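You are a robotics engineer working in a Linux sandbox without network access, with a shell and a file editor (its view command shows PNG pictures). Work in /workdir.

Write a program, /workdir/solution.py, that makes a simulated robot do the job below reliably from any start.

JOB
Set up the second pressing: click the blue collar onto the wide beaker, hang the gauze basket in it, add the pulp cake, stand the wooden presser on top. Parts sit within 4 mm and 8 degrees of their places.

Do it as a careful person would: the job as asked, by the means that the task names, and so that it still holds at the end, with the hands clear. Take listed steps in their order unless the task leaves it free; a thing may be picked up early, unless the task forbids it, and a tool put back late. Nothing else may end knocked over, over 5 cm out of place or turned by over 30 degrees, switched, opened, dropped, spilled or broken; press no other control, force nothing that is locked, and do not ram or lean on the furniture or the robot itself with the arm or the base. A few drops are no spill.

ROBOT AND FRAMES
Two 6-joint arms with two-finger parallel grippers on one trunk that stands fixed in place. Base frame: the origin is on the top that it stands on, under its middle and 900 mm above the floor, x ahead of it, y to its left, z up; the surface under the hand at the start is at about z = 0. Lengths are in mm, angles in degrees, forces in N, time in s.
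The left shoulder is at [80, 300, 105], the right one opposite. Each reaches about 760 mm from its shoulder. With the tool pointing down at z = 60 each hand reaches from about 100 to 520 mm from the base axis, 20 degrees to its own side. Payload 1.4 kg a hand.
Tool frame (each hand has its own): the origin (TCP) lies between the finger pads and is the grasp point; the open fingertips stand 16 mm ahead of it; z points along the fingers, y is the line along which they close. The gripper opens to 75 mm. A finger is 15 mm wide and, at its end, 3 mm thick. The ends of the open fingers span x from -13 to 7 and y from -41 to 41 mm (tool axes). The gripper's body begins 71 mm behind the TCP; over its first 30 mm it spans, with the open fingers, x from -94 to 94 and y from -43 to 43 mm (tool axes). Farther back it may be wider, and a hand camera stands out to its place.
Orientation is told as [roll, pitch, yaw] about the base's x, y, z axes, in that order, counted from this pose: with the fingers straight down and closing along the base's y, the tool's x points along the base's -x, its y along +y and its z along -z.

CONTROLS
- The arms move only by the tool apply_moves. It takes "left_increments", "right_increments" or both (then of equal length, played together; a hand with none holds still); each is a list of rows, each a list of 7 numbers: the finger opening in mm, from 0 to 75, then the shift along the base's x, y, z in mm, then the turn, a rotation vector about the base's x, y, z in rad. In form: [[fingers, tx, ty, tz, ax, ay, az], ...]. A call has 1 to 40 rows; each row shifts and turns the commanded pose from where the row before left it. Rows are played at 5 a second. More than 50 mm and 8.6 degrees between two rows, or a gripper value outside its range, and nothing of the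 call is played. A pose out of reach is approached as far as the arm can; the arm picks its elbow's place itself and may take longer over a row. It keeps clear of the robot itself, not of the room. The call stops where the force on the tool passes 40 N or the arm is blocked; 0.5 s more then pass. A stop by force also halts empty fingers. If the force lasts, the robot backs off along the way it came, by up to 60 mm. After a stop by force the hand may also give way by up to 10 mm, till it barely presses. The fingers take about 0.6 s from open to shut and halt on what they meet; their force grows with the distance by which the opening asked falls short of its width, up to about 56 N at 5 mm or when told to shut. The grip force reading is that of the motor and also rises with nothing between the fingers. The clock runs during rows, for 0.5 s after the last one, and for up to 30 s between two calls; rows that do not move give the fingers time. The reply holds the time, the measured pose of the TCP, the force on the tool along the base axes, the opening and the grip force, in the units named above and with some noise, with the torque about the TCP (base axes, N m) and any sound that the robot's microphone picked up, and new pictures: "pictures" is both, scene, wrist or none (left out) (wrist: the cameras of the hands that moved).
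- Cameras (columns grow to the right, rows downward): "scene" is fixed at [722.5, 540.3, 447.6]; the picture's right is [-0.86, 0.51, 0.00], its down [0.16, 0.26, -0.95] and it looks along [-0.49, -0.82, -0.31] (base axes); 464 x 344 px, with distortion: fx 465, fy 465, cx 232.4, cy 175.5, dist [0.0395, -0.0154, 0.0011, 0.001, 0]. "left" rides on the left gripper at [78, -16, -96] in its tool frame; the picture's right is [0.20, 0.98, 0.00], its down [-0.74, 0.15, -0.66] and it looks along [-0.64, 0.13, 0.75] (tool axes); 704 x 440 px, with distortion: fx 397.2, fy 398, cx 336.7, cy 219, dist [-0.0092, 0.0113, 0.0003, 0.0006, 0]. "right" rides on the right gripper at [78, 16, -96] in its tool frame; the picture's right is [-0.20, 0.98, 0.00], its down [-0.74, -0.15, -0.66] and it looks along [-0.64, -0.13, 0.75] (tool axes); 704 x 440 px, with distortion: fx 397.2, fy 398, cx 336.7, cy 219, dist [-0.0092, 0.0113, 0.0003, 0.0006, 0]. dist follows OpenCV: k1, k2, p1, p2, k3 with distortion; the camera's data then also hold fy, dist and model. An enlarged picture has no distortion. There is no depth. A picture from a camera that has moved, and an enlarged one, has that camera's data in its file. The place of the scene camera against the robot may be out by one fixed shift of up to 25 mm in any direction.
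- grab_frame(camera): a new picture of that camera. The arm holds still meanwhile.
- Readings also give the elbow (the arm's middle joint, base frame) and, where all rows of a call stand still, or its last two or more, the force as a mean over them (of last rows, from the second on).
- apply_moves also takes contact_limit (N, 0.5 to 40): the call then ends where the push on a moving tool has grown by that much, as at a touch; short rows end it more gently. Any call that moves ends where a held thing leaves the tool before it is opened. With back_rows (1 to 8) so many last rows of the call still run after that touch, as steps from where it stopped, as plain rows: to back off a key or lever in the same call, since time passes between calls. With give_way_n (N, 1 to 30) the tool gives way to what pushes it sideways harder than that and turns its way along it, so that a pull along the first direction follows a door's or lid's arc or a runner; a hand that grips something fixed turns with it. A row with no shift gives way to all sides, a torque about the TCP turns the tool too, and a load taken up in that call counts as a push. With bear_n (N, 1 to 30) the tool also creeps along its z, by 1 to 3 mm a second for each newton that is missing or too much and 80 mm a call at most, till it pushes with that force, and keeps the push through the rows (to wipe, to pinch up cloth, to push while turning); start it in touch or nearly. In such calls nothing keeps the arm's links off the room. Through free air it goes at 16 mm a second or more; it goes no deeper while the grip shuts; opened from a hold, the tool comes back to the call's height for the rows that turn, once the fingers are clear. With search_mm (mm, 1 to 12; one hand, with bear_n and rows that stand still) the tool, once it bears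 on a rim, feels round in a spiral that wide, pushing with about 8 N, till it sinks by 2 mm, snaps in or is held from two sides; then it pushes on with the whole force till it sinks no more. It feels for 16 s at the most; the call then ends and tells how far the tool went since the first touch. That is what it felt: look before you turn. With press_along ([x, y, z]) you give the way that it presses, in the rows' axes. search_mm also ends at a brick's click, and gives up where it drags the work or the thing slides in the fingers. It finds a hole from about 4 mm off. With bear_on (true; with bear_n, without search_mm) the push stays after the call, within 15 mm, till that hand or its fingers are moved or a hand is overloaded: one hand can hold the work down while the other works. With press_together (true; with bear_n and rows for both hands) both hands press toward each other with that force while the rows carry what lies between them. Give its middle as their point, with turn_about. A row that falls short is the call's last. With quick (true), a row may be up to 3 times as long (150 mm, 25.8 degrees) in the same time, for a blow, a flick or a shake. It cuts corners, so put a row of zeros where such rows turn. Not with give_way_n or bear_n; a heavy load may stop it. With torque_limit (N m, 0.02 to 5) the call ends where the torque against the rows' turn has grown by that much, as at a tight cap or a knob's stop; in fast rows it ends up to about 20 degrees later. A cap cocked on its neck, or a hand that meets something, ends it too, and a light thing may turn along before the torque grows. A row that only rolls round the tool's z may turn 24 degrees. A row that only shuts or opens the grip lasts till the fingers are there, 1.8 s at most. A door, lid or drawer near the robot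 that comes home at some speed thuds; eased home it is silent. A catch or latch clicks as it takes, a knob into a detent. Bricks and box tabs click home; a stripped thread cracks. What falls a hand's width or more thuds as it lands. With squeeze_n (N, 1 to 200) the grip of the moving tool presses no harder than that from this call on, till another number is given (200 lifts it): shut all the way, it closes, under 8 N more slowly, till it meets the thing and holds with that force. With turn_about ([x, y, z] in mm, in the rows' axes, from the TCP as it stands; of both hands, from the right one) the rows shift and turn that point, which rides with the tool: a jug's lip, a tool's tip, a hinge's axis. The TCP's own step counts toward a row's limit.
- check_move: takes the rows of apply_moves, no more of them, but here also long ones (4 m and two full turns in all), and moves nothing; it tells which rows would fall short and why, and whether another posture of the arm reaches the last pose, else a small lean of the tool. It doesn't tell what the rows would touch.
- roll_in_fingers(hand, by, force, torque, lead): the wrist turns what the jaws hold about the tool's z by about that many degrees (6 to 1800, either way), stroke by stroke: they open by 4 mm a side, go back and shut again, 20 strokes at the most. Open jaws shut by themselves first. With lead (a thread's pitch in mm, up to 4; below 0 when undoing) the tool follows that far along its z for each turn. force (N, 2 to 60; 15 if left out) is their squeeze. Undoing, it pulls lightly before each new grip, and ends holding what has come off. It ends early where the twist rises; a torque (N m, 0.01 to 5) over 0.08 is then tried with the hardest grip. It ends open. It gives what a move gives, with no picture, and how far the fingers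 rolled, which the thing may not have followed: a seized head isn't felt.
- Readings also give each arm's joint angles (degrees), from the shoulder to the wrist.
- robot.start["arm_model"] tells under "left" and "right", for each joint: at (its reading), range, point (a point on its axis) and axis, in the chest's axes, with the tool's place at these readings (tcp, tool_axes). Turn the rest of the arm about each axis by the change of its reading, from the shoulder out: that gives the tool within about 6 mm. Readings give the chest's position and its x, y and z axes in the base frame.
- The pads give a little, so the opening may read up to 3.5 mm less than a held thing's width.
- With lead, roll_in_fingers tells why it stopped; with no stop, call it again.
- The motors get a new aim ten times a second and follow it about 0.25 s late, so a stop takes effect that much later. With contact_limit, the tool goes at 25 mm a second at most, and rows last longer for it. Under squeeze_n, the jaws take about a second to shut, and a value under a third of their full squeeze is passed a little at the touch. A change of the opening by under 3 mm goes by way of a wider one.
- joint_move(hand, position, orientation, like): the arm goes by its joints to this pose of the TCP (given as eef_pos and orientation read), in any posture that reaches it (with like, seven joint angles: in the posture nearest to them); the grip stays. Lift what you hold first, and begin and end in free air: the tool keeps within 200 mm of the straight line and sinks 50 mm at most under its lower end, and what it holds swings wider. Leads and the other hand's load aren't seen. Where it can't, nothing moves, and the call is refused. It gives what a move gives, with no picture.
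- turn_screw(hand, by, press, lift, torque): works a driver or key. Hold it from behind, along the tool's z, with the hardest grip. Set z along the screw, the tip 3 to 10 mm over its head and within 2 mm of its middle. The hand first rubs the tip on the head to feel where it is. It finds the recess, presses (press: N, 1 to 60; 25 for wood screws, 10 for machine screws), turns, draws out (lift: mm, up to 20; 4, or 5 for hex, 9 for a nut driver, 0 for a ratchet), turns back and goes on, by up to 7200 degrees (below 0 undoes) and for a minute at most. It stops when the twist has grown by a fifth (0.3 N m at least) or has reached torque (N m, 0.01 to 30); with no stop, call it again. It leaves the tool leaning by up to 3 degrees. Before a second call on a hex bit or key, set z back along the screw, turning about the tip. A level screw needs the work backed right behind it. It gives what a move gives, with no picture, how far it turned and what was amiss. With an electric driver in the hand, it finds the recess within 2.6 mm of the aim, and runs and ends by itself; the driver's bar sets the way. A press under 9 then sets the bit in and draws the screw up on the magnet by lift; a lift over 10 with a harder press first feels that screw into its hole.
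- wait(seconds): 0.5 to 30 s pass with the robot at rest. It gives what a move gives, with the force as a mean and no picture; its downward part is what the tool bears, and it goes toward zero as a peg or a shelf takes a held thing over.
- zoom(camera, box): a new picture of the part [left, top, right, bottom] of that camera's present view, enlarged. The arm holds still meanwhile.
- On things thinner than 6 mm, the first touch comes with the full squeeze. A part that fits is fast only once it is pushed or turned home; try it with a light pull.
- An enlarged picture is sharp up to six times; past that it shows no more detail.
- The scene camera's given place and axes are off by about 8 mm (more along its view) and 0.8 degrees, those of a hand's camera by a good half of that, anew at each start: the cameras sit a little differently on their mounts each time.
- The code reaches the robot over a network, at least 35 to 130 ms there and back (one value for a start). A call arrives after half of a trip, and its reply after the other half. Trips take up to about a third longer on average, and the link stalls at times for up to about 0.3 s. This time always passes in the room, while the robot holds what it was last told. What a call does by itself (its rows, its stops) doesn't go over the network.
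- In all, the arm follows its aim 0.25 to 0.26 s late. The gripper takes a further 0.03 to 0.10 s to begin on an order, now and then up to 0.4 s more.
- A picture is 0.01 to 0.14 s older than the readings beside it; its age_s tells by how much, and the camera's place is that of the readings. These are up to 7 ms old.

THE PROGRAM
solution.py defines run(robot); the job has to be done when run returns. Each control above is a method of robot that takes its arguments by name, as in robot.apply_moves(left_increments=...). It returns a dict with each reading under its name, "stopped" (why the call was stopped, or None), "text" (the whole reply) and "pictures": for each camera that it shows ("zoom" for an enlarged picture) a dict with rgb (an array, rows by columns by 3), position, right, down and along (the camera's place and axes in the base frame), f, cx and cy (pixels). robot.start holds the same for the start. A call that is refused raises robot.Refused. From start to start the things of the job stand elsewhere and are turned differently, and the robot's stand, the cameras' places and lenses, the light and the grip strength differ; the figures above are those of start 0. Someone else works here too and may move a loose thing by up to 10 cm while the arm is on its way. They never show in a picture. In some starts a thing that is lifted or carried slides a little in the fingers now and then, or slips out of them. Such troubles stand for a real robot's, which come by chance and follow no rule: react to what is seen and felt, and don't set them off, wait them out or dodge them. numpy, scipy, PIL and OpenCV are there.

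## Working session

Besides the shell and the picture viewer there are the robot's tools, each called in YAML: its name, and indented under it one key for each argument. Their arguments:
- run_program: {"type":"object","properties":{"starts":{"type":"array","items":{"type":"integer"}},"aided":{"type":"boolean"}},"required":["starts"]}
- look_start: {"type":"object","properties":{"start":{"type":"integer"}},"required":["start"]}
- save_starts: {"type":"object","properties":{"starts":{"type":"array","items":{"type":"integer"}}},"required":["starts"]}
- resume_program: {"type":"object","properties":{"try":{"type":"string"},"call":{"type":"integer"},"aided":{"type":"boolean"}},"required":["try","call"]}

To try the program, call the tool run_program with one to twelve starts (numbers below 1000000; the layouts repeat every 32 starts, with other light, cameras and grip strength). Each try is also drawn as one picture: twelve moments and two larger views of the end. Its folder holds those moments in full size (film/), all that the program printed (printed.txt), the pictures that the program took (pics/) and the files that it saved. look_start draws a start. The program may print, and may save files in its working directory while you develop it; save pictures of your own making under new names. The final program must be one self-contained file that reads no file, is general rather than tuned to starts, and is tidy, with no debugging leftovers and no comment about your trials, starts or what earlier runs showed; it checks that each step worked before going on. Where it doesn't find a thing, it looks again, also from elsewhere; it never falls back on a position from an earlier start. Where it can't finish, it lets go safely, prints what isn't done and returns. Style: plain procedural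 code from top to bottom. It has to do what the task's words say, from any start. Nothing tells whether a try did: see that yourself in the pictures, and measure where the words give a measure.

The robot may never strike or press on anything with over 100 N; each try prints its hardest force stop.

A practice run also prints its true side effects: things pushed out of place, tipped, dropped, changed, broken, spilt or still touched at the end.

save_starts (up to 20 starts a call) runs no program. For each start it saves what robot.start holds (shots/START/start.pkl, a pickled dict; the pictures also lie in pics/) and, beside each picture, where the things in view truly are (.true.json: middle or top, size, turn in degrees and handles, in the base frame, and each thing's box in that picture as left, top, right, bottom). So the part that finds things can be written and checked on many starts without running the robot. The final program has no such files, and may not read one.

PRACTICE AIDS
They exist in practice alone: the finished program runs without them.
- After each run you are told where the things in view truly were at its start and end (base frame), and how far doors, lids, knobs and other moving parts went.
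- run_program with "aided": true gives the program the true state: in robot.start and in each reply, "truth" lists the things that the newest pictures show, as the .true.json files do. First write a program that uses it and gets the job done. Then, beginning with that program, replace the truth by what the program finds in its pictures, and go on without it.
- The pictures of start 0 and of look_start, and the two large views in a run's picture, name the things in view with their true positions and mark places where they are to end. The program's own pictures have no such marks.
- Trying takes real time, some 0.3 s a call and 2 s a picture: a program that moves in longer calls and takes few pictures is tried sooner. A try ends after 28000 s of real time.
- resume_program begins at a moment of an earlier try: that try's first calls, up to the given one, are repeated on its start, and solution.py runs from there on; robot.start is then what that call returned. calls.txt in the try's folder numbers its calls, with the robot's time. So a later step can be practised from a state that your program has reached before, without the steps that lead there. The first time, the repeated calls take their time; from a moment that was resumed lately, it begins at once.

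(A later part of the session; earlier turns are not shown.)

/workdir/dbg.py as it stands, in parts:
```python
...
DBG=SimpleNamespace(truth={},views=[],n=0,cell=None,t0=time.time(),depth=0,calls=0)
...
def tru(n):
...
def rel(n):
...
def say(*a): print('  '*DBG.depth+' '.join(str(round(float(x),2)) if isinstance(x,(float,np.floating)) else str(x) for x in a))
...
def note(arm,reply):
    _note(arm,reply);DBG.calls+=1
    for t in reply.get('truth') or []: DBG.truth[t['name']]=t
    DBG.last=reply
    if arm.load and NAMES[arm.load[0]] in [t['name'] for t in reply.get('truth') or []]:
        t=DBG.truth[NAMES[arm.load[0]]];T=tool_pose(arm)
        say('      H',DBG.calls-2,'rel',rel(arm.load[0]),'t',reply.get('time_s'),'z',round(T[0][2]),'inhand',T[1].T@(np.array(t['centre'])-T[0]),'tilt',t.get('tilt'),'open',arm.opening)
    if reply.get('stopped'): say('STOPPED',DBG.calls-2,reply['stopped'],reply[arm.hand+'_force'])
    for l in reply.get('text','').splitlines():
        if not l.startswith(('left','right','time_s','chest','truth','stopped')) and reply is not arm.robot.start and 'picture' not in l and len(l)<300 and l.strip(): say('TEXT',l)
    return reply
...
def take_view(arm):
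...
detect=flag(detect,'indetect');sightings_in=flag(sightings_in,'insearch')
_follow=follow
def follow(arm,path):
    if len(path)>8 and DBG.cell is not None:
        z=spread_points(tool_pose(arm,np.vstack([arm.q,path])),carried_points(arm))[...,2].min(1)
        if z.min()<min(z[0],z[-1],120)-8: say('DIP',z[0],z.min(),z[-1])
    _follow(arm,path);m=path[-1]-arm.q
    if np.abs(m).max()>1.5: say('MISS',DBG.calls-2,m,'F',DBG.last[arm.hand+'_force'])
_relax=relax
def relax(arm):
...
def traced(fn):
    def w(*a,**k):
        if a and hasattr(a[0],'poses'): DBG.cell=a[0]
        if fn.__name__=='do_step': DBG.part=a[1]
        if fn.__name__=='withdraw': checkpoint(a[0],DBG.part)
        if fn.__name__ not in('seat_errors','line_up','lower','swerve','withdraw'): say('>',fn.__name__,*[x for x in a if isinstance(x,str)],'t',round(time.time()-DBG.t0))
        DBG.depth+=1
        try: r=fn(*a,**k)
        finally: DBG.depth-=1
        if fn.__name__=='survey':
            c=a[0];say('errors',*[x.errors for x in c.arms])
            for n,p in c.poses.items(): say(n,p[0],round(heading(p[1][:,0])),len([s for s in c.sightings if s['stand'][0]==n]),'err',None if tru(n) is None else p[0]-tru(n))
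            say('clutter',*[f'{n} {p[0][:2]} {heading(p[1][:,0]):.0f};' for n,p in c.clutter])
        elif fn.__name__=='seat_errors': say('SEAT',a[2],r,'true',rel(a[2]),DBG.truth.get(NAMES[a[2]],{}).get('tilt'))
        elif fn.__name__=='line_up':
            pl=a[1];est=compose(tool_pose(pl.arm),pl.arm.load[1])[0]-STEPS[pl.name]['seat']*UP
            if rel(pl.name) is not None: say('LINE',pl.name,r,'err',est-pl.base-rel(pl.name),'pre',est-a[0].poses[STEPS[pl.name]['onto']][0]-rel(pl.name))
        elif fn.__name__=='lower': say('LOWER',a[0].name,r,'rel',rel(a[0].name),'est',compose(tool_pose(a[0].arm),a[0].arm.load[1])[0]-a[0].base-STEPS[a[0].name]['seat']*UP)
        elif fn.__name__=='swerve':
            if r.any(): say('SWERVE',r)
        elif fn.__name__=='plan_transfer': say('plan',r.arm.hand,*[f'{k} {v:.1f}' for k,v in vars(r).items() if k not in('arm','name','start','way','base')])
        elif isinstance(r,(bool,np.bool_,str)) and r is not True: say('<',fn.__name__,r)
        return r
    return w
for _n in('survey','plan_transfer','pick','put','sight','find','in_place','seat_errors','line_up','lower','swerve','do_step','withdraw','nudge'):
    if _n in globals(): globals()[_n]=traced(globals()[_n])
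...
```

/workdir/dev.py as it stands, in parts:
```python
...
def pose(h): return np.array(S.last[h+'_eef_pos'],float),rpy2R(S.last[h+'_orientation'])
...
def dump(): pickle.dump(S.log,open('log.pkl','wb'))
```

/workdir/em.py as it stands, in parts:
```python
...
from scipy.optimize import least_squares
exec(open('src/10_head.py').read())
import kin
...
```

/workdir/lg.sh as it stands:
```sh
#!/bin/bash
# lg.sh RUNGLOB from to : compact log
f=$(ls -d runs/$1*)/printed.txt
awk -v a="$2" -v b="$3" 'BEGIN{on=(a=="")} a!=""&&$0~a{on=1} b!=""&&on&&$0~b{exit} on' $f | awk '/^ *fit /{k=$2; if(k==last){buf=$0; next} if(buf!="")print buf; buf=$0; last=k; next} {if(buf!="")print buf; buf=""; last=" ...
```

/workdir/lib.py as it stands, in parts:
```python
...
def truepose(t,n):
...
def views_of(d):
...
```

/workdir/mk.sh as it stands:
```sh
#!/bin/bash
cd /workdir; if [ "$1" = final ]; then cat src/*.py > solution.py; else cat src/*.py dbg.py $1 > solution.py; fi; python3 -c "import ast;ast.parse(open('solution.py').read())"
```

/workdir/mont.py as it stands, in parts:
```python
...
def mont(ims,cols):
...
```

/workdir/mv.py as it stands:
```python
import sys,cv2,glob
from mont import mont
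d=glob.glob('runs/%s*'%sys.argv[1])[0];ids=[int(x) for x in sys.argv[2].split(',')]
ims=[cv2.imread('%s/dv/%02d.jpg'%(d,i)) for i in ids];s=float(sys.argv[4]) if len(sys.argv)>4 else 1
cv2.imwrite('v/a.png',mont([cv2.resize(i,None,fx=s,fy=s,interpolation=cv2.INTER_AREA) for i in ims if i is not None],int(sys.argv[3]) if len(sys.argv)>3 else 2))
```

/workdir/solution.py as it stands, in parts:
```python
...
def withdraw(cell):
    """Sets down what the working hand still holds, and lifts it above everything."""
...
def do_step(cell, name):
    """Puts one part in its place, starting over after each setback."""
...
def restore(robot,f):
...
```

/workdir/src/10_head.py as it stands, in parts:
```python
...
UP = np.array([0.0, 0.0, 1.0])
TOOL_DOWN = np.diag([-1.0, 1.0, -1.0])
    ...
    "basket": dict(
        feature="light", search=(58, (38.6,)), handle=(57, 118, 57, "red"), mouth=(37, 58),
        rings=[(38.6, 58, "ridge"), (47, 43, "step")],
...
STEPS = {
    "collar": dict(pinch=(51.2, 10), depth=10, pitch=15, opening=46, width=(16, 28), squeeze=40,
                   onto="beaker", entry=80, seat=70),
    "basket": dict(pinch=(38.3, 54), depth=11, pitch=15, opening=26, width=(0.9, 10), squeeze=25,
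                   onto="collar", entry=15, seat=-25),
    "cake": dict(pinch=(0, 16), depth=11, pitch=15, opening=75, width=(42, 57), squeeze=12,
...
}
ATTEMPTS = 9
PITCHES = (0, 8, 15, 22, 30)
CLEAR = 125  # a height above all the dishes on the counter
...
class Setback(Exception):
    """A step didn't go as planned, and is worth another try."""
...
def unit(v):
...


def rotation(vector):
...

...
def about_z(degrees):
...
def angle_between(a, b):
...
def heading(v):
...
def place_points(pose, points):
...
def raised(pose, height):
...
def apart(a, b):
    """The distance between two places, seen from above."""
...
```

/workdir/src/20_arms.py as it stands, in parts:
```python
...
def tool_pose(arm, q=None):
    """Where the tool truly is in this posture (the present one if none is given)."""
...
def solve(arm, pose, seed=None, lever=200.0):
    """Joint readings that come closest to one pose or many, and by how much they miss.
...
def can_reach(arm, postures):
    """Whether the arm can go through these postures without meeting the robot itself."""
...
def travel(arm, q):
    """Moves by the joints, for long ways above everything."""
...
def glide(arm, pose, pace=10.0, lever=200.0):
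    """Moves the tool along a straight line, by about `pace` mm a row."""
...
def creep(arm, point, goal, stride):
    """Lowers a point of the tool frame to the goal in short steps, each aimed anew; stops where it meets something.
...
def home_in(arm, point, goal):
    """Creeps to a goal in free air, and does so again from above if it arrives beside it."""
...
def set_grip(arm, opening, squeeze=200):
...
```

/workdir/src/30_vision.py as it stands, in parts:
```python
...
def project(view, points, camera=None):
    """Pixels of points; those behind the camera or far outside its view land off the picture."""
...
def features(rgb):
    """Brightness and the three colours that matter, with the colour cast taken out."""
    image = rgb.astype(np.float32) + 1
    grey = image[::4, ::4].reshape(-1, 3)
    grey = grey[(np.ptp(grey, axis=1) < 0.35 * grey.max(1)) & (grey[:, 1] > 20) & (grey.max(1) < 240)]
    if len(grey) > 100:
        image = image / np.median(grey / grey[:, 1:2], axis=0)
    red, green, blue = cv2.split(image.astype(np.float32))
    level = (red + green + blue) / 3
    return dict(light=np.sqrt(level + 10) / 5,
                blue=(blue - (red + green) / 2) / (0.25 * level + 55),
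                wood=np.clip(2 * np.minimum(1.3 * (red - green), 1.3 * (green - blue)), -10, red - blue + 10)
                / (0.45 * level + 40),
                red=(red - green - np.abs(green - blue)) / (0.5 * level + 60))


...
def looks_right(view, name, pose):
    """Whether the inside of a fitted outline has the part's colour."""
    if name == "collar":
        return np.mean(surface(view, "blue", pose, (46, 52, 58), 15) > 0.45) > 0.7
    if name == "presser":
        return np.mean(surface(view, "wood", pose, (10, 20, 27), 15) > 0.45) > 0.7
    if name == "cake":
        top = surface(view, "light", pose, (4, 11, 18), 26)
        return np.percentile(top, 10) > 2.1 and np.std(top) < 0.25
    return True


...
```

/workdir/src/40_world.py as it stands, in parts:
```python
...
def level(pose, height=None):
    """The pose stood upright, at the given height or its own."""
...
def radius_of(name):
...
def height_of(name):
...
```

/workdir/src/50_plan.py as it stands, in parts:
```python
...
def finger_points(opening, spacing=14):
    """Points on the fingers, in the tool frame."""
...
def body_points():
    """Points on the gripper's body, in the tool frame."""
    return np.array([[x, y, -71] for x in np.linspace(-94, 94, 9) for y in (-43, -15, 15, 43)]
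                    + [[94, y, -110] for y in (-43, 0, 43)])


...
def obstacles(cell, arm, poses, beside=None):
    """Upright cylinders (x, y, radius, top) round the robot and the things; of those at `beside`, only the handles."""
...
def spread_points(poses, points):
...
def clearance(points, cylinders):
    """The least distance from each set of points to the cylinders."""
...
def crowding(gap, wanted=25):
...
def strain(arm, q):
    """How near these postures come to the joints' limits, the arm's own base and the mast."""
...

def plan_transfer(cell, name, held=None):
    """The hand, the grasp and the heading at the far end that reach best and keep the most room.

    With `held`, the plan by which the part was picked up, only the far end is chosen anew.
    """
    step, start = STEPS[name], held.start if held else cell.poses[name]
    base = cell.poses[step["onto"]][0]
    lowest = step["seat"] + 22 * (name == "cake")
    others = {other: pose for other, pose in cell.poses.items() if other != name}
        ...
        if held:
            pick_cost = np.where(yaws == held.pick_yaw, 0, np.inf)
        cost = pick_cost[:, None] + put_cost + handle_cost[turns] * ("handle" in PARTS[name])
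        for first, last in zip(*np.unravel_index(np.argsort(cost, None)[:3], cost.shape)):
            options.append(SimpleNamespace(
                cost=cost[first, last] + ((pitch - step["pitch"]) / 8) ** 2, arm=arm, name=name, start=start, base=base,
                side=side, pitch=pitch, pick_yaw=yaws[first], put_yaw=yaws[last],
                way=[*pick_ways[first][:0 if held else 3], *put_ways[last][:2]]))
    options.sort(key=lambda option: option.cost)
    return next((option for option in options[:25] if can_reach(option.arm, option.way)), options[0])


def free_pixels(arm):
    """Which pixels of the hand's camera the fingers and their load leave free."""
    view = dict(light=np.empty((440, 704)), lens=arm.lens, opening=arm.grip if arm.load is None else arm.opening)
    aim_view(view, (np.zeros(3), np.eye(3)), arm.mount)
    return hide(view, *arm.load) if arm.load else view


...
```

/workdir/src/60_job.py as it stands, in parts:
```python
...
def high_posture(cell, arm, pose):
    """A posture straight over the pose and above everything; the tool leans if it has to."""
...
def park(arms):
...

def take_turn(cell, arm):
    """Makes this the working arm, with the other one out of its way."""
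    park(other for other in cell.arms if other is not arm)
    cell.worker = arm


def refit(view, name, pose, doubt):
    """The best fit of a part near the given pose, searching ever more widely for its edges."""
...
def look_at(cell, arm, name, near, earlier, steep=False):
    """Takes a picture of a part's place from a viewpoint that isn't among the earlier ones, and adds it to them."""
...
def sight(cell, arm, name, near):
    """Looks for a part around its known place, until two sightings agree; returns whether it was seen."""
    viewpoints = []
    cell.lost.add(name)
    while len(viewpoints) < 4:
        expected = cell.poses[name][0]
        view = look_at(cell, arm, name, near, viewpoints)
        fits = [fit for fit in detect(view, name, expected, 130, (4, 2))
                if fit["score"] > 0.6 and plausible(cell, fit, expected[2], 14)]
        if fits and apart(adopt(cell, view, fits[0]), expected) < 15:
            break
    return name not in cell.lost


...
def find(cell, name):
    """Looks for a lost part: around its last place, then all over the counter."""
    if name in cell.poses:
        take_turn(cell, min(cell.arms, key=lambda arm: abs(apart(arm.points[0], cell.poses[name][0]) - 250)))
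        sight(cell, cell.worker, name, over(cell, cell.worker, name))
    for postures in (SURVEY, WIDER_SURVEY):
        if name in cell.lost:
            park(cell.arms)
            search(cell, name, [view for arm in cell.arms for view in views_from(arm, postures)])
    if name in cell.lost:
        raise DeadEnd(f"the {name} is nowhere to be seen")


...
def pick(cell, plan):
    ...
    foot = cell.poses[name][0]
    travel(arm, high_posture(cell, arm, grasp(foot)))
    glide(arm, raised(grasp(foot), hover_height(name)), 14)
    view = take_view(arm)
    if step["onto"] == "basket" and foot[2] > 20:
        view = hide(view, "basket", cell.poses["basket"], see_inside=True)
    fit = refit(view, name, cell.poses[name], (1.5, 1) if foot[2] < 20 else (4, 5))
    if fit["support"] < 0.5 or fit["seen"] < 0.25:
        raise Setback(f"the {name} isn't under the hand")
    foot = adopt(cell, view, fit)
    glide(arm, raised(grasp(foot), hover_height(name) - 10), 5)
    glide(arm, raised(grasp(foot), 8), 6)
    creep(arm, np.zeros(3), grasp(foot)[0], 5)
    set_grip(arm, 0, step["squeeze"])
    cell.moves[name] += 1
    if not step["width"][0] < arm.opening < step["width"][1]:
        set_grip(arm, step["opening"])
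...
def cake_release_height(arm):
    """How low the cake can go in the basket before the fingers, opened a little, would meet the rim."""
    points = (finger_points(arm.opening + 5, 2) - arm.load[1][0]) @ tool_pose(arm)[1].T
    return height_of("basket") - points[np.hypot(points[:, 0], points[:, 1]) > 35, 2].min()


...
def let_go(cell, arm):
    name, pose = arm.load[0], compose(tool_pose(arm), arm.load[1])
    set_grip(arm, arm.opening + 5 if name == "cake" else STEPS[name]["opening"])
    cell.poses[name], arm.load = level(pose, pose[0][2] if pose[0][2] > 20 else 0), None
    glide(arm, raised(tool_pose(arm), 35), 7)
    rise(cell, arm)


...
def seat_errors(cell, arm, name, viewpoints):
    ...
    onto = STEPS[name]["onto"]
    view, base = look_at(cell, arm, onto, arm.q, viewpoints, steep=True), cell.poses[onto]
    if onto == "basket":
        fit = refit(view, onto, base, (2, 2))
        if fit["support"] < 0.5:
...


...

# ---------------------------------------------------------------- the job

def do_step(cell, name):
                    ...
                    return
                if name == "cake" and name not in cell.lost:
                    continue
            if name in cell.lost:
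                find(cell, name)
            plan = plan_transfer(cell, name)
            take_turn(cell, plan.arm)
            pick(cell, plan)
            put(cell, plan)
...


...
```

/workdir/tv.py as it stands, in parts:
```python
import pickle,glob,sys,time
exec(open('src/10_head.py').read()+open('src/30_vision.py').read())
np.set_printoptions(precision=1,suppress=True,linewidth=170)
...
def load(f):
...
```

View /workdir/v/a.png

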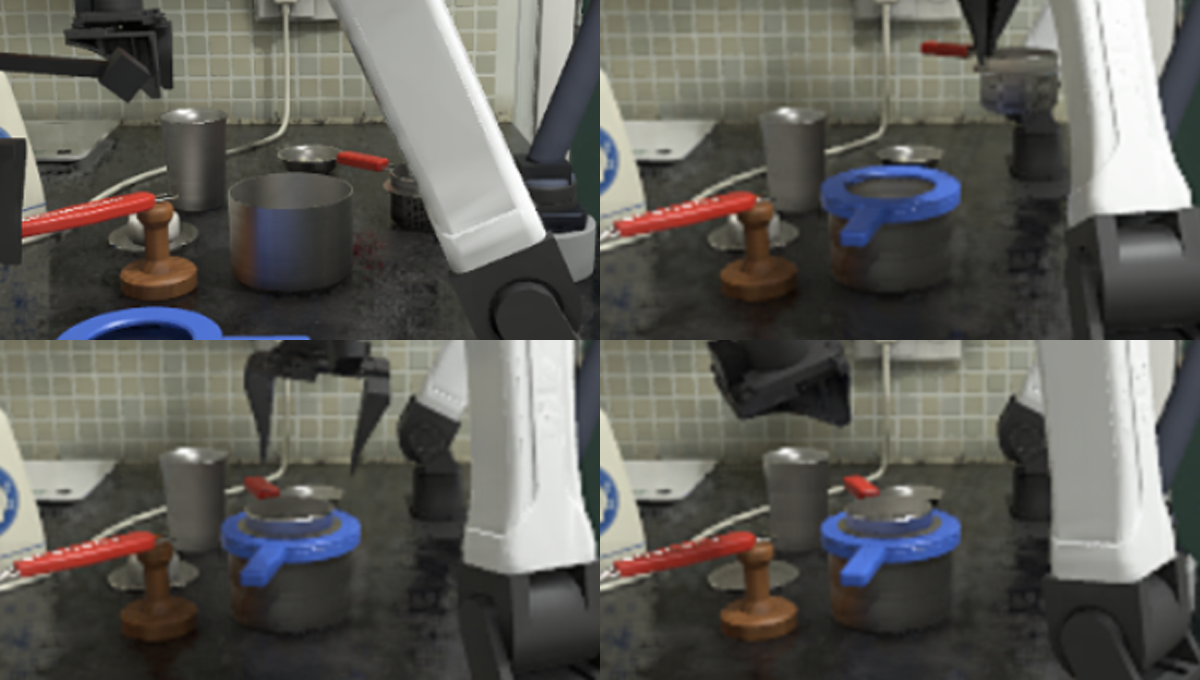

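```bash
cd /workdir && python3 - <<'E'
p='src/50_plan.py';s=open(p).read()
s=s.replace('''    """Points on the gripper's body, in the tool frame."""
    return np.array([[x, y, -71] for x in np.linspace(-94, 94, 9) for y in (-43, -15, 15, 43)]
                    + [[94, y, -110] for y in (-43, 0, 43)])''','''    """Points on the gripper's body, its camera and the fingers' carriages, in the tool frame."""
    return np.array([[x, y, -71] for x in np.linspace(-94, 94, 9) for y in (-43, -15, 15, 43)]
                    + [[94, y, -110] for y in (-43, 0, 43)]
                    + [[x, y, -53] for x in (-94, -65) for y in np.linspace(-60, 60, 7)])''')
s=s.replace('''def free_pixels(arm):''','''def plan_nudge(cell):
    """The hand, its axes and its lowest point with which the shut fingers fit best between the cake and the basket."""
    basket = cell.poses["basket"][0]
    offset = (cell.poses["cake"][0] - basket) * [1, 1, 0]
    leans = np.radians(np.arange(-30, 31, 10))
    axes = np.array([rotation([a, b, 0]) @ about_z(yaw) @ TOOL_DOWN for yaw in range(0, 360, 15) for a in leans for b in leans])
    fingers = finger_points(0, 3)
    tips = fingers[np.argmin(axes[:, 2] @ fingers.T, 1)] * [1, 0, 1]
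    positions = nudge_spot(offset) - (axes @ tips[..., None])[..., 0]
    points = spread_points((positions, axes), fingers)
    to_wall = np.where(points[..., 2] < height_of("basket") + 3, 37 - apart(points, 0), 9).min(1)
    to_cake = np.where(points[..., 2] < CAKE_TOP, apart(points, offset) - radius_of("cake"), 9).min(1)
    options = []
    for arm in cell.arms:
        low, low_miss = solve(arm, (basket + positions, axes))
        high, high_miss = solve(arm, (basket + positions + 45 * UP, axes), low)
        body = spread_points((basket + positions, axes), body_points())
        cost = (4 * np.maximum(0, 1.5 - to_wall) + 4 * np.maximum(0, 1.5 - to_cake) + 20 * (low_miss + high_miss)
                + strain(arm, low) + strain(arm, high) + np.abs(low[:, 5]) / 90
                + crowding(clearance(body, obstacles(cell, arm, cell.poses))))
        options += [SimpleNamespace(cost=cost[i], arm=arm, axes=axes[i], tip=tips[i], way=[high[i], low[i]])
                    for i in np.argsort(cost)[:10]]
    return best_in_reach(options)


def nudge_spot(offset):
    """Where the fingertips go down beside a cake that lies off the middle, from the basket's foot."""
    return unit(offset) * min(np.linalg.norm(offset) + radius_of("cake") + 5, 34) + (CAKE_TOP - 6) * UP


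def free_pixels(arm):''')
s=s.replace('''    options.sort(key=lambda option: option.cost)
    return next((option for option in options[:25] if can_reach(option.arm, option.way)), options[0])
''','''    return best_in_reach(options)
''')
s=s.replace('''def plan_transfer(''','''def best_in_reach(options):
    options = sorted(options, key=lambda option: option.cost)[:25]
    return next((option for option in options if can_reach(option.arm, option.way)), options[0])


def plan_transfer(''')
open(p,'w').write(s)

p='src/10_head.py';s=open(p).read()
s=s.replace('ATTEMPTS = 9\n','CAKE_TOP = 30  # over the foot of the basket that it lies in\nATTEMPTS = 9\n')
s=s.replace('feature="light", search=(58, (38.6,))','feature="steel", search=(58, (38.6,))')
open(p,'w').write(s)

p='src/30_vision.py';s=open(p).read()
s=s.replace('''    return dict(light=np.sqrt(level + 10) / 5,
                blue=(blue - (red + green) / 2) / (0.25 * level + 55),
''','''    light, blueness = np.sqrt(level + 10) / 5, (blue - (red + green) / 2) / (0.25 * level + 55)
    return dict(light=light, blue=blueness, steel=light - 1.5 * np.maximum(blueness - 0.3, 0),
''')
s=s.replace("return np.percentile(top, 10) > 2.1 and np.std(top) < 0.25","return np.percentile(top, 10) > 2.1 and np.std(top) < 0.25 or pose[0][2] > 30 and np.median(top) > 1.8")
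open(p,'w').write(s)

p='src/60_job.py';s=open(p).read()
s=s.replace('''def take_turn(cell, arm):
    """Makes this the working arm, with the other one out of its way."""
    park(other for other in cell.arms if other is not arm)
    cell.worker = arm


''','')
s=s.replace('''        take_turn(cell, min(cell.arms, key=lambda arm: abs(apart(arm.points[0], cell.poses[name][0]) - 250)))
''','''        park(cell.arms)
        cell.worker = min(cell.arms, key=lambda arm: abs(apart(arm.points[0], cell.poses[name][0]) - 250))
''')
s=s.replace('''            plan = plan_transfer(cell, name)
            take_turn(cell, plan.arm)
''','''            park(cell.arms)
            plan = plan_transfer(cell, name)
            cell.worker = plan.arm
''')
s=s.replace('''        raise Setback(f"the {name} isn't under the hand")''','''        cell.lost.add(name)
        raise Setback(f"the {name} isn't under the hand")''')
s=s.replace("np.hypot(points[:, 0], points[:, 1]) > 35, 2]","apart(points, 0) > 34.5, 2]")
s=s.replace('''    cell.poses[name], arm.load = level(pose, pose[0][2] if pose[0][2] > 20 else 0), None
''','''    cell.poses[name], arm.load = level(pose, pose[0][2] if pose[0][2] > 20 else 0), None
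    if name == "cake" and pose[0][2] > 20:
        set_grip(arm, 40, STEPS[name]["squeeze"])  # away from the basket's wall
''')
s=s.replace('''    view, base = look_at(cell, arm, onto, arm.q, viewpoints, steep=True), cell.poses[onto]
''','''    view = look_at(cell, arm, "collar" if name == "collar" else "basket", arm.q, viewpoints, steep=True)
    base = cell.poses[onto]
''')
s=s.replace('''                if name == "cake" and name not in cell.lost:
                    continue''','''                if name == "cake" and name not in cell.lost:
                    nudge(cell)
                    continue''')
s=s.replace('''# ---------------------------------------------------------------- the job
''','''def nudge(cell):
    """Pushes the cake to the middle of the basket with the tips of the shut fingers."""
    park(cell.arms)
    plan = plan_nudge(cell)
    arm = cell.worker = plan.arm
    offset = (cell.poses["cake"][0] - cell.poses["basket"][0]) * [1, 1, 0]

    def tip_at(place):
        return place - plan.axes @ plan.tip, plan.axes

    arm.grip = 0
    above = tip_at(cell.poses["basket"][0] + 12 * unit(offset) + (height_of("basket") + 15) * UP)
    travel(arm, high_posture(cell, arm, above))
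    glide(arm, above)
    fit = refit(take_view(arm), "basket", cell.poses["basket"], (1.5, 1))
    if fit["support"] < 0.5:
        raise Setback("the basket isn't under the hand")
    spot = fit["pose"][0] + nudge_spot(offset)
    glide(arm, tip_at(spot - 4 * unit(offset) + 24 * UP), 5)
    home_in(arm, plan.tip, spot + 9 * UP)
    creep(arm, plan.tip, spot, 4)
    relax(arm)
    for _ in range(5):
        points = place_points(tool_pose(arm), finger_points(0, 1)) - fit["pose"][0]
        left = apart(points, 0)[points[:, 2] < max(CAKE_TOP - 2, points[:, 2].min() + 2)].min() - radius_of("cake")
        if left > 1.2:
            way = spot - place_points(tool_pose(arm), plan.tip)
            way -= unit(offset) * (way @ unit(offset) + min(left, 4))
            glide(arm, (tool_pose(arm)[0] + way, tool_pose(arm)[1]), 4)
    glide(arm, raised(tool_pose(arm), 40), 7)


# ---------------------------------------------------------------- the job
''')
open(p,'w').write(s)
p='dbg.py';s=open(p).read()
s=s.replace("'withdraw','nudge')","'withdraw','nudge','plan_nudge')")
s=s.replace("""        elif fn.__name__=='swerve':""","""        elif fn.__name__=='plan_nudge': say('plan',r.arm.hand,r.cost,'z',r.axes[:,2]*57,'y',heading(r.axes[:,1]),r.tip,r.way[1])
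        elif fn.__name__=='swerve':""")
s=s.replace("""    _follow(arm,path);m=path[-1]-arm.q
""","""    _follow(arm,path);m=path[-1]-arm.q
    if np.linalg.norm(arm.command[0]-DBG.cmd[0])>4: say('REBASE',arm.command[0]-DBG.cmd[0])
""")
s=s.replace("_follow=follow","""_play=play
def play(arm,*a,**k):
    r=_play(arm,*a,**k);DBG.cmd=arm.command;return r
_follow=follow""")
s=s.replace("""    if reply.get('stopped'):""","""    if getattr(DBG,'watch',None) and reply.get('truth'): say('      W',DBG.calls-2,'tip',place_points(tool_pose(arm),np.array([4,0,16.5]))-tru('basket'),'rel',rel(DBG.watch),'basket',tru('basket'),'F',reply[arm.hand+'_force'])
    if reply.get('stopped'):""")
open(p,'w').write(s)
E
ls runs/025_start111/cp*; tail -3 runs/025_start111/calls.txt; cat ex12.py | head -20
```

```text
runs/025_start111/cp_basket_108.pkl
runs/025_start111/cp_basket_74.pkl
runs/025_start111/cp_cake_112.pkl
runs/025_start111/cp_cake_147.pkl
runs/025_start111/cp_cake_151.pkl
runs/025_start111/cp_cake_155.pkl
runs/025_start111/cp_cake_159.pkl
runs/025_start111/cp_cake_163.pkl
runs/025_start111/cp_cake_167.pkl
runs/025_start111/cp_cake_171.pkl
runs/025_start111/cp_cake_175.pkl
runs/025_start111/cp_cake_179.pkl
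runs/025_start111/cp_collar_24.pkl
runs/025_start111/cp_collar_31.pkl
runs/025_start111/cp_collar_38.pkl
runs/025_start111/cp_collar_72.pkl
227 348.6 s apply_moves
228 349.4 s apply_moves
229 354.5 s apply_moves
def _run(robot):
    rng=np.random.default_rng(1);log=[]
    for hand in HANDS:
        arm=make_arm(robot,hand)
        glide(arm,(tool_pose(arm)[0]+[-30,0,90],rotation([0,-0.26,0])@TOOL_DOWN),20)
        for q0 in([30,-5,95,70,90,20],[45,20,70,75,85,-30]):
            q0=np.array(q0,float);travel(arm,q0);cmd=arm.q+arm.lead;raw=lambda:np.array(DBG.last[hand+'_joint angles'])[JOINTS]
            L=[(cmd.copy(),raw())];sg=np.ones(6)
            for k in range(60):
                sg=np.where(rng.random(6)<.14,-sg,sg);sg=np.where(np.abs(cmd-q0)>2.2,-np.sign(cmd-q0),sg)
                new=cmd+sg*rng.uniform(.05,.45,6)*(1+2*(k%10==0))
                play(arm,rows_through(arm,[cmd,new])+[np.zeros(6)]);cmd=new;L.append((cmd.copy(),raw()))
            arm.lead=cmd-arm.q;log.append((hand,L))
        travel(arm,PARKED)
    pickle.dump(log,open('log.pkl','wb'))
```

```bash
cd /workdir && cat > res.py <<'E'
"""res.py RUN CPNAME [extra code] : builds solution.py to go on from that checkpoint; prints the call number"""
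import sys,glob,os
d=glob.glob('runs/%s*'%sys.argv[1])[0];cp=sys.argv[2];n=int(cp.split('_')[-1]);part=cp.split('_')[0]
L=[l.split() for l in open(d+'/calls.txt') if 'apply_moves' in l]
extra=sys.argv[3] if len(sys.argv)>3 else ''
open('exr.py','w').write(f'''
def _run(robot):
    cell=restore(robot,'/workdir/{d}/cp_{cp}.pkl');DBG.cell=cell;DBG.last=robot.start;DBG.part='{part}';steps=list(STEPS)[list(STEPS).index('{part}'):]
    {extra}
    try:
        for name in steps: do_step(cell,name)
    except DeadEnd as why: print('DEAD',why)
    withdraw(cell);park(cell.arms)
''')
os.system('./mk.sh exr.py');print(os.path.basename(d),'call',L[n-1][0])
E
python3 res.py 025_start111 cake_147 "DBG.watch='cake'"; head -3 runs/025_start111/calls.txt
```

```text
025_start111 call 180
1 1.8 s apply_moves
2 5.7 s apply_moves
3 6.6 s apply_moves
```

resume_program:
  try: "025_start111"
  call: 180
  aided: true

```text
start 111: the program ran to its end; ended at 509 s after 94 calls; force stops 0; side effects: none; picture: runs/026_start111/film.png
truly, at the start (base frame, mm): wide steel beaker middle [228.0, 15.0, 40.0], turned -90.0 degrees; gauze basket middle [118.0, -148.0, 30.0], turned -39.0 degrees; pulp cake middle [372.0, -74.0, 15.0], turned -94.0 degrees; wooden presser middle [345.0, 45.0, 39.0], turned -90.0 degrees; blue collar middle [302.0, 183.0, 8.0], turned 180.0 degrees; strainer middle [447.0, 206.0, 76.0], turned -140.0 degrees; coconut pulp middle [513.0, 259.0, 67.0]; steel tumbler middle [344.0, -187.0, 53.0], turned -90.0 degrees; steel pot middle [513.0, 261.0, 50.0], turned -90.0 degrees; mixer cord middle [497.0, -223.0, 18.0]; square bowl middle [341.0, 417.0, 32.0], turned -78.0 degrees; kitchen scale tare button middle [545.0, -364.0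, 19.0], slid to -0.0 (shut 0.0, open 2.0); garlic bowl middle [220.0, -330.0, 12.0], turned -90.0 degrees; chilli paste bowl middle [235.0, 397.0, 18.0], turned -90.0 degrees; square plate middle [296.0, 456.0, 8.0], turned -85.0 degrees; steel saucer middle [372.0, -74.0, 4.0], turned -94.0 degrees
truly, at the end (base frame, mm): wide steel beaker middle [228.0, 15.0, 40.0], turned -90.0 degrees; gauze basket middle [242.0, -20.0, 75.0], turned -68.0 degrees; wooden presser middle [345.0, 45.0, 39.0], turned -90.0 degrees; blue collar middle [234.0, 47.0, 78.0], turned 79.0 degrees; peeled garlic clove middle [230.0, -331.0, 8.0]; garlic bowl middle [220.0, -330.0, 12.0], turned -90.0 degrees; peeled garlic clove middle [210.0, -328.0, 8.0]; steel tumbler middle [341.0, -186.0, 53.0], turned -84.0 degrees; chilli paste bowl middle [235.0, 397.0, 18.0], turned -90.0 degrees; square bowl middle [341.0, 417.0, 32.0], turned -78.0 degrees; mixer plug middle [260.0, -573.0, 210.0], turned -180.0 degrees; strainer middle [447.0, 206.0, 76.0], turned -140.0 degrees; socket switch middle [182.0, -580.0, 209.0], turned to 8.0 degrees (shut -8.0, open 8.0); square plate middle [296.0, 456.0, 8.0], turned -85.0 degrees; coconut pulp middle [513.0, 259.0, 67.0]; steel pot middle [513.0, 261.0, 50.0], turned -90.0 degrees
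truly, parts that move: kitchen scale tare button slides from 0 (shut) to 2 (open) mm: -0 at the start, -0 to -0 on the way, -0 at the end; mixer speed dial turns from 0 (shut) to 105 (open) degrees: -0 at the start, -0 to -0 on the way, -0 at the end; mixer reset button slides from 0 (shut) to 3 (open) mm: -0 at the start, -0 to -0 on the way, -0 at the end; socket switch turns from -8 (shut) to 8 (open) degrees: 8 at the start, 8 to 8 on the way, 8 at the end
```

```bash
cd /workdir && ./lg.sh 026 | grep -v "^ H" | head -120 | cut -c1-170
```

```text
> do_step cake t 382
 > in_place cake t 382
 W 148 tip [-29.9 -34.3 115.3] rel [1.7 -7.1 0. ] basket [229.3 13.1 45. ] F [-4.3, 4.6, -3.2]
 W 149 tip [-30.2 -34.1 115.3] rel [1.7 -7.1 0. ] basket [229.3 13.1 45. ] F [-3.7, 3.2, -3.1]
 view 10 call 149 tcp [203.2 -18.6 176.6] open 0.0 F [-3.7, 3.2, -3.1] 45.7 cake [231. 6. 49.] t0
 fit basket seen 0.98 sup 0.86 [228.4 10.5 43.5] tilt [1.5 0. ] moved [-1.6 -1. -1.5] err [-0.9 -2.7 -1.5]
 fit cake seen 1.0 sup 0.67 [237.7 1.5 61.1] tilt [-0. -0.2] moved [-2.3 1.4 -0. ] err [6.7 -4.5 12.1]
 SEAT cake [3.1 -7.7 0.3 -0. -0.3] true [1.7 -7.1 0. ] 0
 W 150 tip [25.9 -28.1 145.6] rel [1.7 -7.1 0. ] basket [229.3 13.1 45. ] F [-2.2, 0.5, -1.0]
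 W 151 tip [26.2 -27.9 146.3] rel [1.7 -7.1 0. ] basket [229.3 13.1 45. ] F [-0.4, -1.3, -1.6]
 view 11 call 151 tcp [260.3 -7.4 205.8] open 0.0 F [-0.4, -1.3, -1.6] 45.4 cake [231. 6. 49.] t0
 fit basket seen 1.0 sup 0.83 [228.6 11. 43.7] tilt [1.3 0.1] moved [0.2 0.6 -1.3] err [-0.7 -2.1 -1.3]
 fit cake seen 1.0 sup 0.63 [231.7 4.5 37.9] tilt [0.7 0.4] moved [0.4 -1.3 0.2] err [0.7 -1.5 -11.1]
 SEAT cake [3.1 -6.5 -9.8 0.7 0.4] true [1.7 -7.1 0. ] 0
 < in_place False
 > nudge t 394
 W 152 tip [27.2 291.5 202.5] rel [1.7 -7.1 0. ] basket [229.3 13.1 45. ] F [2.1, -1.3, 2.6]
 > plan_nudge t 399
 plan left 18.34 z [-9.7 -19.4 -52.7] y -72.77 [7.5 -0. 16.5] [56.9 4.8 108.9 52.7 66.9 -103.3]
 W 153 tip [4.2 -11.8 79.6] rel [1.7 -7.1 0. ] basket [229.3 13.1 45. ] F [0.8, 1.4, 1.0]
 W 154 tip [0.1 -14.2 74. ] rel [1.7 -7.1 0. ] basket [229.3 13.1 45. ] F [4.1, -2.7, 2.7]
 W 155 tip [0.4 -14.5 74.1] rel [1.7 -7.1 0. ] basket [229.3 13.1 45. ] F [1.7, -2.5, 1.6]
 view 12 call 155 tcp [228.7 3.4 135.3] open 0.0 F [1.7, -2.5, 1.6] 46.4 cake [231. 6. 49.] t0
 fit basket seen 0.8 sup 0.87 [228.3 9.9 44.5] tilt [0.6 -0. ] moved [-0.3 -1.1 -0.5] err [-1. -3.2 -0.5]
 W 156 tip [8.7 -31. 49.5] rel [1.7 -7.1 0. ] basket [229.3 13.1 45. ] F [0.9, 0.5, 2.1]
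 W 157 tip [11. -34.6 46.2] rel [1.7 -7.1 0. ] basket [229.3 13.1 45. ] F [-1.3, 2.7, -1.1]
 W 158 tip [10.1 -33.8 41.1] rel [1.7 -7.1 0. ] basket [229.3 13.1 45. ] F [0.4, 0.9, 1.4]
 W 159 tip [10.4 -34.2 37.3] rel [1.7 -7.1 0. ] basket [229.3 13.1 45. ] F [0.9, 0.3, 1.3]
 W 160 tip [10.1 -34.5 34.5] rel [1.7 -7.1 0. ] basket [229.3 13.1 45. ] F [1.0, 1.4, 1.8]
 W 161 tip [11.6 -34.4 32.3] rel [2.3 -6.9 0. ] basket [228.7 12.9 45. ] F [1.1, 1.5, 2.9]
 W 162 tip [11.9 -34.2 30.2] rel [1.3 -6.9 0. ] basket [228.7 12.9 45. ] F [1.7, 1.6, 5.5]
 W 163 tip [11.3 -33.8 26.7] rel [1.3 -4.9 0. ] basket [228.7 12.9 45. ] F [1.4, 2.2, 5.3]
 W 164 tip [11.8 -33.9 26.8] rel [1.3 -4.9 0. ] basket [228.7 12.9 45. ] F [2.8, 2.7, 7.3]
 W 165 tip [11.4 -34.4 26.4] rel [1.3 -4.9 0. ] basket [228.7 12.9 45. ] F [1.4, 1.5, 9.2]
 W 166 tip [11.6 -34.1 26.1] rel [1.3 -4.9 0. ] basket [228.7 12.9 45. ] F [2.1, 3.3, 10.0]
 relax [-6.1 -1.9 -18.6] F [2.1, 3.3, 10.0]
 W 167 tip [13.2 -33.5 26.5] rel [0.3 -4.9 0. ] basket [228.7 12.9 45. ] F [-2.0, 2.5, -0.8]
 W 168 tip [12.5 -33.3 26.6] rel [0.3 -3.9 0. ] basket [228.7 12.9 45. ] F [3.6, -1.4, 1.1]
 W 169 tip [10.6 -33.1 25.9] rel [-0.7 -3.9 0. ] basket [228.7 12.9 45. ] F [4.0, -3.3, 2.4]
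 W 170 tip [9.9 -32.1 26.1] rel [-0.7 -2.9 0. ] basket [228.7 12.9 45. ] F [3.7, -3.6, 2.0]
 W 171 tip [9.3 -31. 26.4] rel [-1.7 -0.9 0. ] basket [228.7 12.9 45. ] F [3.6, -3.6, 2.3]
 W 172 tip [9.1 -30.7 25.9] rel [-1.7 -0.9 0. ] basket [228.7 12.9 45. ] F [3.0, -3.4, 2.1]
 W 173 tip [1.2 -18.3 54.7] rel [-6.7 8.1 0. ] basket [228.7 12.9 45. ] F [-0.6, 0.9, -3.2]
 MISS 173 [0. -0.5 -0.9 -2.4 0.1 -0.1] F [-0.6, 0.9, -3.2]
 W 174 tip [1.3 -19.6 82.3] rel [-6.7 8.1 0. ] basket [228.7 12.9 45. ] F [0.1, 0.9, -2.4]
 > in_place cake t 461
 W 175 tip [27.6 -9.4 191.7] rel [-6.7 8.1 0. ] basket [228.7 12.9 45. ] F [-0.3, 0.7, -1.2]
 W 176 tip [27.9 -9.2 191.8] rel [-6.7 8.1 0. ] basket [228.7 12.9 45. ] F [0.7, 0.3, -2.3]
 view 13 call 176 tcp [248.4 9.9 250.2] open 0.0 F [0.7, 0.3, -2.3] 46.0 cake [222. 21. 49.] t0
 fit basket seen 1.0 sup 0.84 [228.8 9.2 45.2] tilt [1.2 0.3] moved [0.2 -1.9 0.2] err [0.1 -3.8 0.2]
 SEAT cake None true [-6.7 8.1 0. ] 0
 W 177 tip [53.2 -22.7 216.4] rel [-6.7 8.1 0. ] basket [228.7 12.9 45. ] F [0.2, 2.8, -3.4]
 W 178 tip [53.3 -22.1 216.5] rel [-6.7 8.1 0. ] basket [228.7 12.9 45. ] F [0.0, 4.5, -4.4]
 view 14 call 178 tcp [269.5 -6.9 272.7] open 0.0 F [0.0, 4.5, -4.4] 46.2 cake [222. 21. 49.] t0
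 fit basket seen 1.0 sup 0.86 [229.9 8.7 45.5] tilt [1.3 0.7] moved [1.1 -0.5 0.5] err [1.2 -4.3 0.5]
 SEAT cake None true [-6.7 8.1 0. ] 0
 < in_place False
 > find cake t 472
 W 179 tip [29.1 292.1 207. ] rel [-6.7 8.1 0. ] basket [228.7 12.9 45. ] F [0.4, -1.0, 2.5]
 > sight cake t 481
 W 180 tip [-13.6 3.1 83.9] rel [-6.7 8.1 0. ] basket [228.7 12.9 45. ] F [-1.9, 5.0, -2.3]
 W 181 tip [-13.6 3.1 83.9] rel [-6.7 8.1 0. ] basket [228.7 12.9 45. ] F [-2.0, 4.4, -2.1]
 view 15 call 181 tcp [216.3 13.9 145.7] open 0.0 F [-2.0, 4.4, -2.1] 45.8 cake [222. 21. 49.] t0
 W 182 tip [-18.4 70. 82.5] rel [-6.7 8.1 0. ] basket [228.7 12.9 45. ] F [0.5, -3.0, 2.4]
 W 183 tip [-18. 69.7 82.5] rel [-6.7 8.1 0. ] basket [228.7 12.9 45. ] F [0.4, -3.9, 1.8]
 view 16 call 183 tcp [208.3 82.4 144.3] open 0.0 F [0.4, -3.9, 1.8] 45.7 cake [222. 21. 49.] t0
 fit cake seen 0.91 sup 0.61 [250.6 -55. 13. ] tilt [-0.1 -0.4] moved [0.9 -3. -0.5] err [28.6 -76. -36. ]
 W 184 tip [-128.7 35.9 166.9] rel [-6.7 8.1 0. ] basket [228.7 12.9 45. ] F [0.7, 0.2, -2.0]
 W 185 tip [-129.2 36.1 166.9] rel [-6.7 8.1 0. ] basket [228.7 12.9 45. ] F [1.3, 0.1, -1.9]
 view 17 call 185 tcp [104.8 55. 226.9] open 0.0 F [1.3, 0.1, -1.9] 46.2 cake [222. 21. 49.] t0
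 W 186 tip [43.6 39.3 92.6] rel [-6.7 8.1 0. ] basket [228.7 12.9 45. ] F [-3.2, 2.7, -1.5]
 W 187 tip [43.6 39.3 92.6] rel [-6.7 8.1 0. ] basket [228.7 12.9 45. ] F [-3.6, 2.5, -1.5]
 view 18 call 187 tcp [272.2 53.2 154.5] open 0.0 F [-3.6, 2.5, -1.5] 46.3 cake [222. 21. 49.] t0
 fit cake seen 0.63 sup 0.62 [339.8 30.3 -16.6] tilt [-0.2 0. ] moved [-1.1 0.7 0.2] err [117.8 9.3 -65.6]
 < sight False
 W 188 tip [30.8 291.8 206.2] rel [-6.7 8.1 0. ] basket [228.7 12.9 45. ] F [1.3, -0.4, 2.0]
 W 189 tip [-86.2 52.7 211.8] rel [-6.7 8.1 0. ] basket [228.7 12.9 45. ] F [2.9, -0.1, 2.3]
 W 190 tip [-86.6 52.6 211.3] rel [-6.7 8.1 0. ] basket [228.7 12.9 45. ] F [2.0, 0.1, 1.9]
 view 19 call 190 tcp [144.5 77.2 268.3] open 0.0 F [2.0, 0.1, 1.9] 46.4 cake [222. 21. 49.] t0
 W 191 tip [92.7 58.9 238. ] rel [-6.7 8.1 0. ] basket [228.7 12.9 45. ] F [-3.8, -0.8, -4.4]
 W 192 tip [92.6 59.2 238.2] rel [-6.7 8.1 0. ] basket [228.7 12.9 45. ] F [-2.0, 1.0, -4.0]
 view 20 call 192 tcp [319.3 83.6 295.4] open 0.0 F [-2.0, 1.0, -4.0] 46.1 cake [222. 21. 49.] t0
 W 193 tip [89.5 197.7 238.8] rel [-6.7 8.1 0. ] basket [228.7 12.9 45. ] F [1.4, -0.2, 3.4]
 REBASE [-2.7 -0.2 4.6]
 W 194 tip [89.5 197.7 238.8] rel [-6.7 8.1 0. ] basket [228.7 12.9 45. ] F [1.3, -1.9, 2.9]
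 view 21 call 194 tcp [310.1 217.7 296.9] open 0.0 F [1.3, -1.9, 2.9] 45.9 cake [222. 21. 49.] t0
 W 195 tip [63.7 258.3 170.8] rel [-6.7 8.1 0. ] basket [228.7 12.9 45. ] F [1.8, 0.6, 3.3]
 W 196 tip [63.5 258.7 171.2] rel [-6.7 8.1 0. ] basket [228.7 12.9 45. ] F [1.7, 0.2, 2.4]
 view 22 call 196 tcp [285. 272.1 231.6] open 0.0 F [1.7, 0.2, 2.4] 45.9 cake [222. 21. 49.] t0
 W 197 tip [32.4 292.5 196.9] rel [-6.7 8.1 0. ] basket [228.7 12.9 45. ] F [0.1, -1.9, -3.0]
 W 198 tip [-97. -85. 228.2] rel [-6.7 8.1 0. ] basket [228.7 12.9 45. ] F [1.2, -0.2, 2.8]
 MISS 198 [-1.5 0.1 1.8 -1. -2.1 -1. ] F [1.2, -0.2, 2.8]
 W 199 tip [-96.9 -85. 228.2] rel [-6.7 8.1 0. ] basket [228.7 12.9 45. ] F [2.8, -0.5, 2.6]
 view 23 call 199 tcp [134.8 -84.3 284.6] open 0.0 F [2.8, -0.5, 2.6] 45.9 cake [222. 21. 49.] t0
 W 200 tip [91.7 -91.1 247.3] rel [-6.7 8.1 0. ] basket [228.7 12.9 45. ] F [-2.0, 0.4, -1.9]
 W 201 tip [91.9 -91. 247.9] rel [-6.7 8.1 0. ] basket [228.7 12.9 45. ] F [-3.2, 0.6, -2.2]
 view 24 call 201 tcp [319. -90.7 304.2] open 0.0 F [-3.2, 0.6, -2.2] 46.0 cake [222. 21. 49.] t0
 W 202 tip [87.6 -222.9 245.7] rel [-6.7 8.1 0. ] basket [228.7 12.9 45. ] F [2.3, 0.9, 2.9]
 W 203 tip [87.6 -222.9 245.7] rel [-6.7 8.1 0. ] basket [228.7 12.9 45. ] F [2.0, 0.7, 3.3]
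 view 25 call 203 tcp [308.4 -218.5 303.2] open 0.0 F [2.0, 0.7, 3.3] 45.2 cake [222. 21. 49.] t0
 W 204 tip [64.6 -281.5 172.5] rel [-6.7 8.1 0. ] basket [228.7 12.9 45. ] F [0.5, -1.2, 2.5]
 W 205 tip [64.5 -282.2 171.9] rel [-6.7 8.1 0. ] basket [228.7 12.9 45. ] F [0.3, 0.0, 2.6]
 view 26 call 205 tcp [286.1 -271.3 232.2] open 0.0 F [0.3, 0.0, 2.6] 45.8 cake [222. 21. 49.] t0
 W 206 tip [28.2 -312.3 199.5] rel [-6.7 8.1 0. ] basket [228.7 12.9 45. ] F [-1.1, 0.0, -2.7]
 W 207 tip [95.5 363.8 241.3] rel [-6.7 8.1 0. ] basket [228.7 12.9 45. ] F [-1.2, -0.3, -2.4]
 MISS 207 [1.3 -1.1 2.2 -1.7 2. 1.1] F [-1.2, -0.3, -2.4]
 W 208 tip [95.4 364.1 241.5] rel [-6.7 8.1 0. ] basket [228.7 12.9 45. ] F [-0.6, -0.7, -2.0]
 view 27 call 208 tcp [315.9 369.9 299.5] open 0.0 F [-0.6, -0.7, -2.0] 46.1 cake [222. 21. 49.] t0
 W 209 tip [2.2 461.3 232.9] rel [-6.7 8.1 0. ] basket [228.7 12.9 45. ] F [1.8, -1.3, 1.9]
 W 210 tip [2.4 461.6 233.2] rel [-6.7 8.1 0. ] basket [228.7 12.9 45. ] F [2.1, -1.6, 2.3]
 view 28 call 210 tcp [228. 461.6 288.8] open 0.0 F [2.1, -1.6, 2.3] 45.7 cake [222. 21. 49.] t0
 W 211 tip [48.3 331.2 175.8] rel [-6.7 8.1 0. ] basket [228.7 12.9 45. ] F [-2.0, 0.1, -4.5]
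 W 212 tip [48.3 331.2 175.8] rel [-6.7 8.1 0. ] basket [228.7 12.9 45. ] F [-1.9, -0.2, -3.3]
 view 29 call 212 tcp [275.9 342.8 237.7] open 0.0 F [-1.9, -0.2, -3.3] 45.9 cake [222. 21. 49.] t0
 W 213 tip [43.4 194.9 162. ] rel [-6.7 8.1 0. ] basket [228.7 12.9 45. ] F [-1.4, 2.3, -3.4]
 W 214 tip [43.4 194.9 162. ] rel [-6.7 8.1 0. ] basket [228.7 12.9 45. ] F [-1.5, 1.8, -2.8]
 view 30 call 214 tcp [271.4 206.7 224. ] open 0.0 F [-1.5, 1.8, -2.8] 46.2 cake [222. 21. 49.] t0
 W 215 tip [-32.4 70.2 164.3] rel [-6.7 8.1 0. ] basket [228.7 12.9 45. ] F [-1.4, 2.7, -3.6]
 W 216 tip [-32.7 69.8 163.9] rel [-6.7 8.1 0. ] basket [228.7 12.9 45. ] F [-0.2, 3.0, -3.2]
 view 31 call 216 tcp [194.8 82.3 225.8] open 0.0 F [-0.2, 3.0, -3.2] 46.1 cake [222. 21. 49.] t0
```

```bash
cd /workdir && python3 mv.py 026 10,11,13,14 2 0.8
```

```text
(no output)
```

View /workdir/v/a.png

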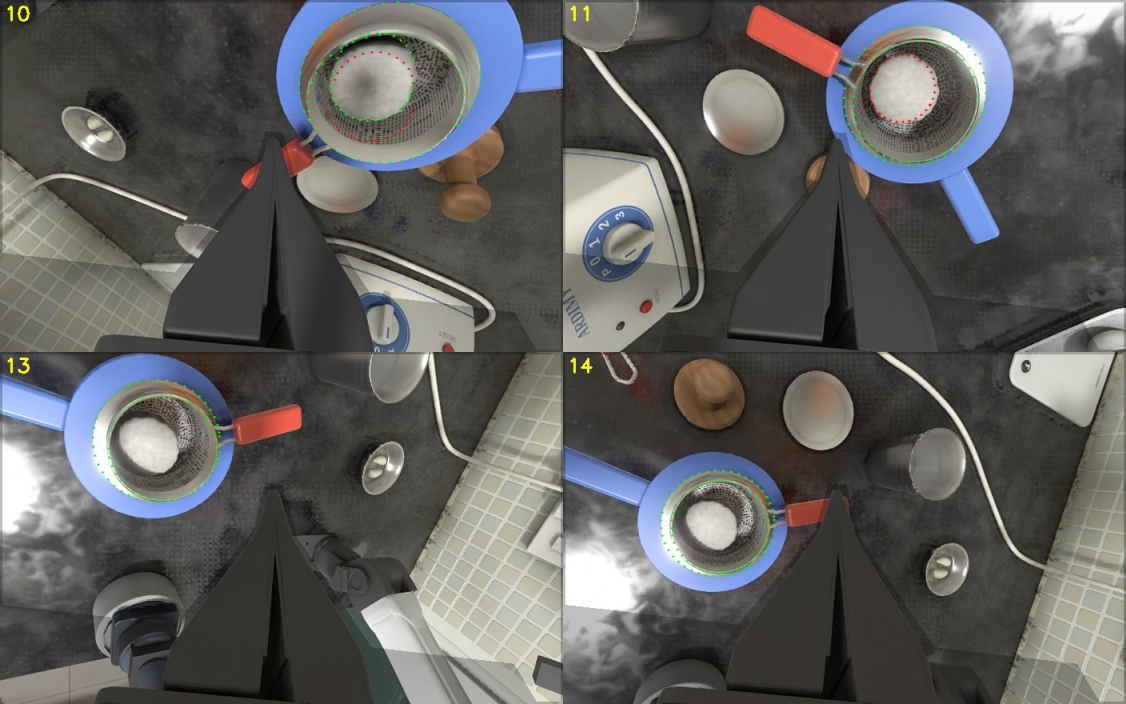

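```bash
cd /workdir && cat > k10.py <<'E'
from lib import *
from mont import mont
D=[]
for d in sorted(glob.glob('runs/02[2-9]*')+glob.glob('runs/0[3-9]*')):
    try: V,A=views_of(d)
    except Exception as e: continue
    for v in V:
        t=v['truth']
        if v['load'] or 'pulp cake' not in t or 'gauze basket' not in t or v['opening']>10: continue
        c,b=truepose(t['pulp cake'],'cake')[0],truepose(t['gauze basket'],'basket')
        if c[2]<40 or truepose(t['wooden presser'],'presser')[0][2]>20: continue
        f=refit(v,'basket',b,(2,2))
        ray=b[0]+30*UP-v['camera'][0]
        if f['support']>.5 and f['seen']>.7 and angle_between(ray,-UP)<28: D.append((d[5:],{k:x for k,x in v.items() if k not in('arm','fits')},f,c-b[0]))
pickle.dump(D,open('k10.pkl','wb'));print(len(D))
E
python3 k10.py; cat > k11.py <<'E'
from lib import *
from mont import mont
D=pickle.load(open('k10.pkl','rb'));ims=[]
for d,v,f,rel in D:
    o=f['pose'][0];g=np.stack([*np.meshgrid(np.arange(-45,45,.6),np.arange(-45,45,.6)),np.zeros((150,150))],-1)
    px=project(v,o+g+28*UP).astype(np.float32)
    a=cv2.remap(v['rgb'][:,:,::-1],px,None,1).copy()
    op=cv2.morphologyEx(v['light'],cv2.MORPH_OPEN,cv2.getStructuringElement(2,(7,7)))
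    b=cv2.cvtColor(np.clip(cv2.remap(op,px,None,1)*78,0,255).astype(np.uint8),8)
    cv2.putText(a,str(v['id']),(2,14),0,.5,(0,255,255),1);ims.append(np.hstack([a,b]))
cv2.imwrite('v/a.png',mont(ims[:24],4))
E
python3 k11.py
```

```text
26
```

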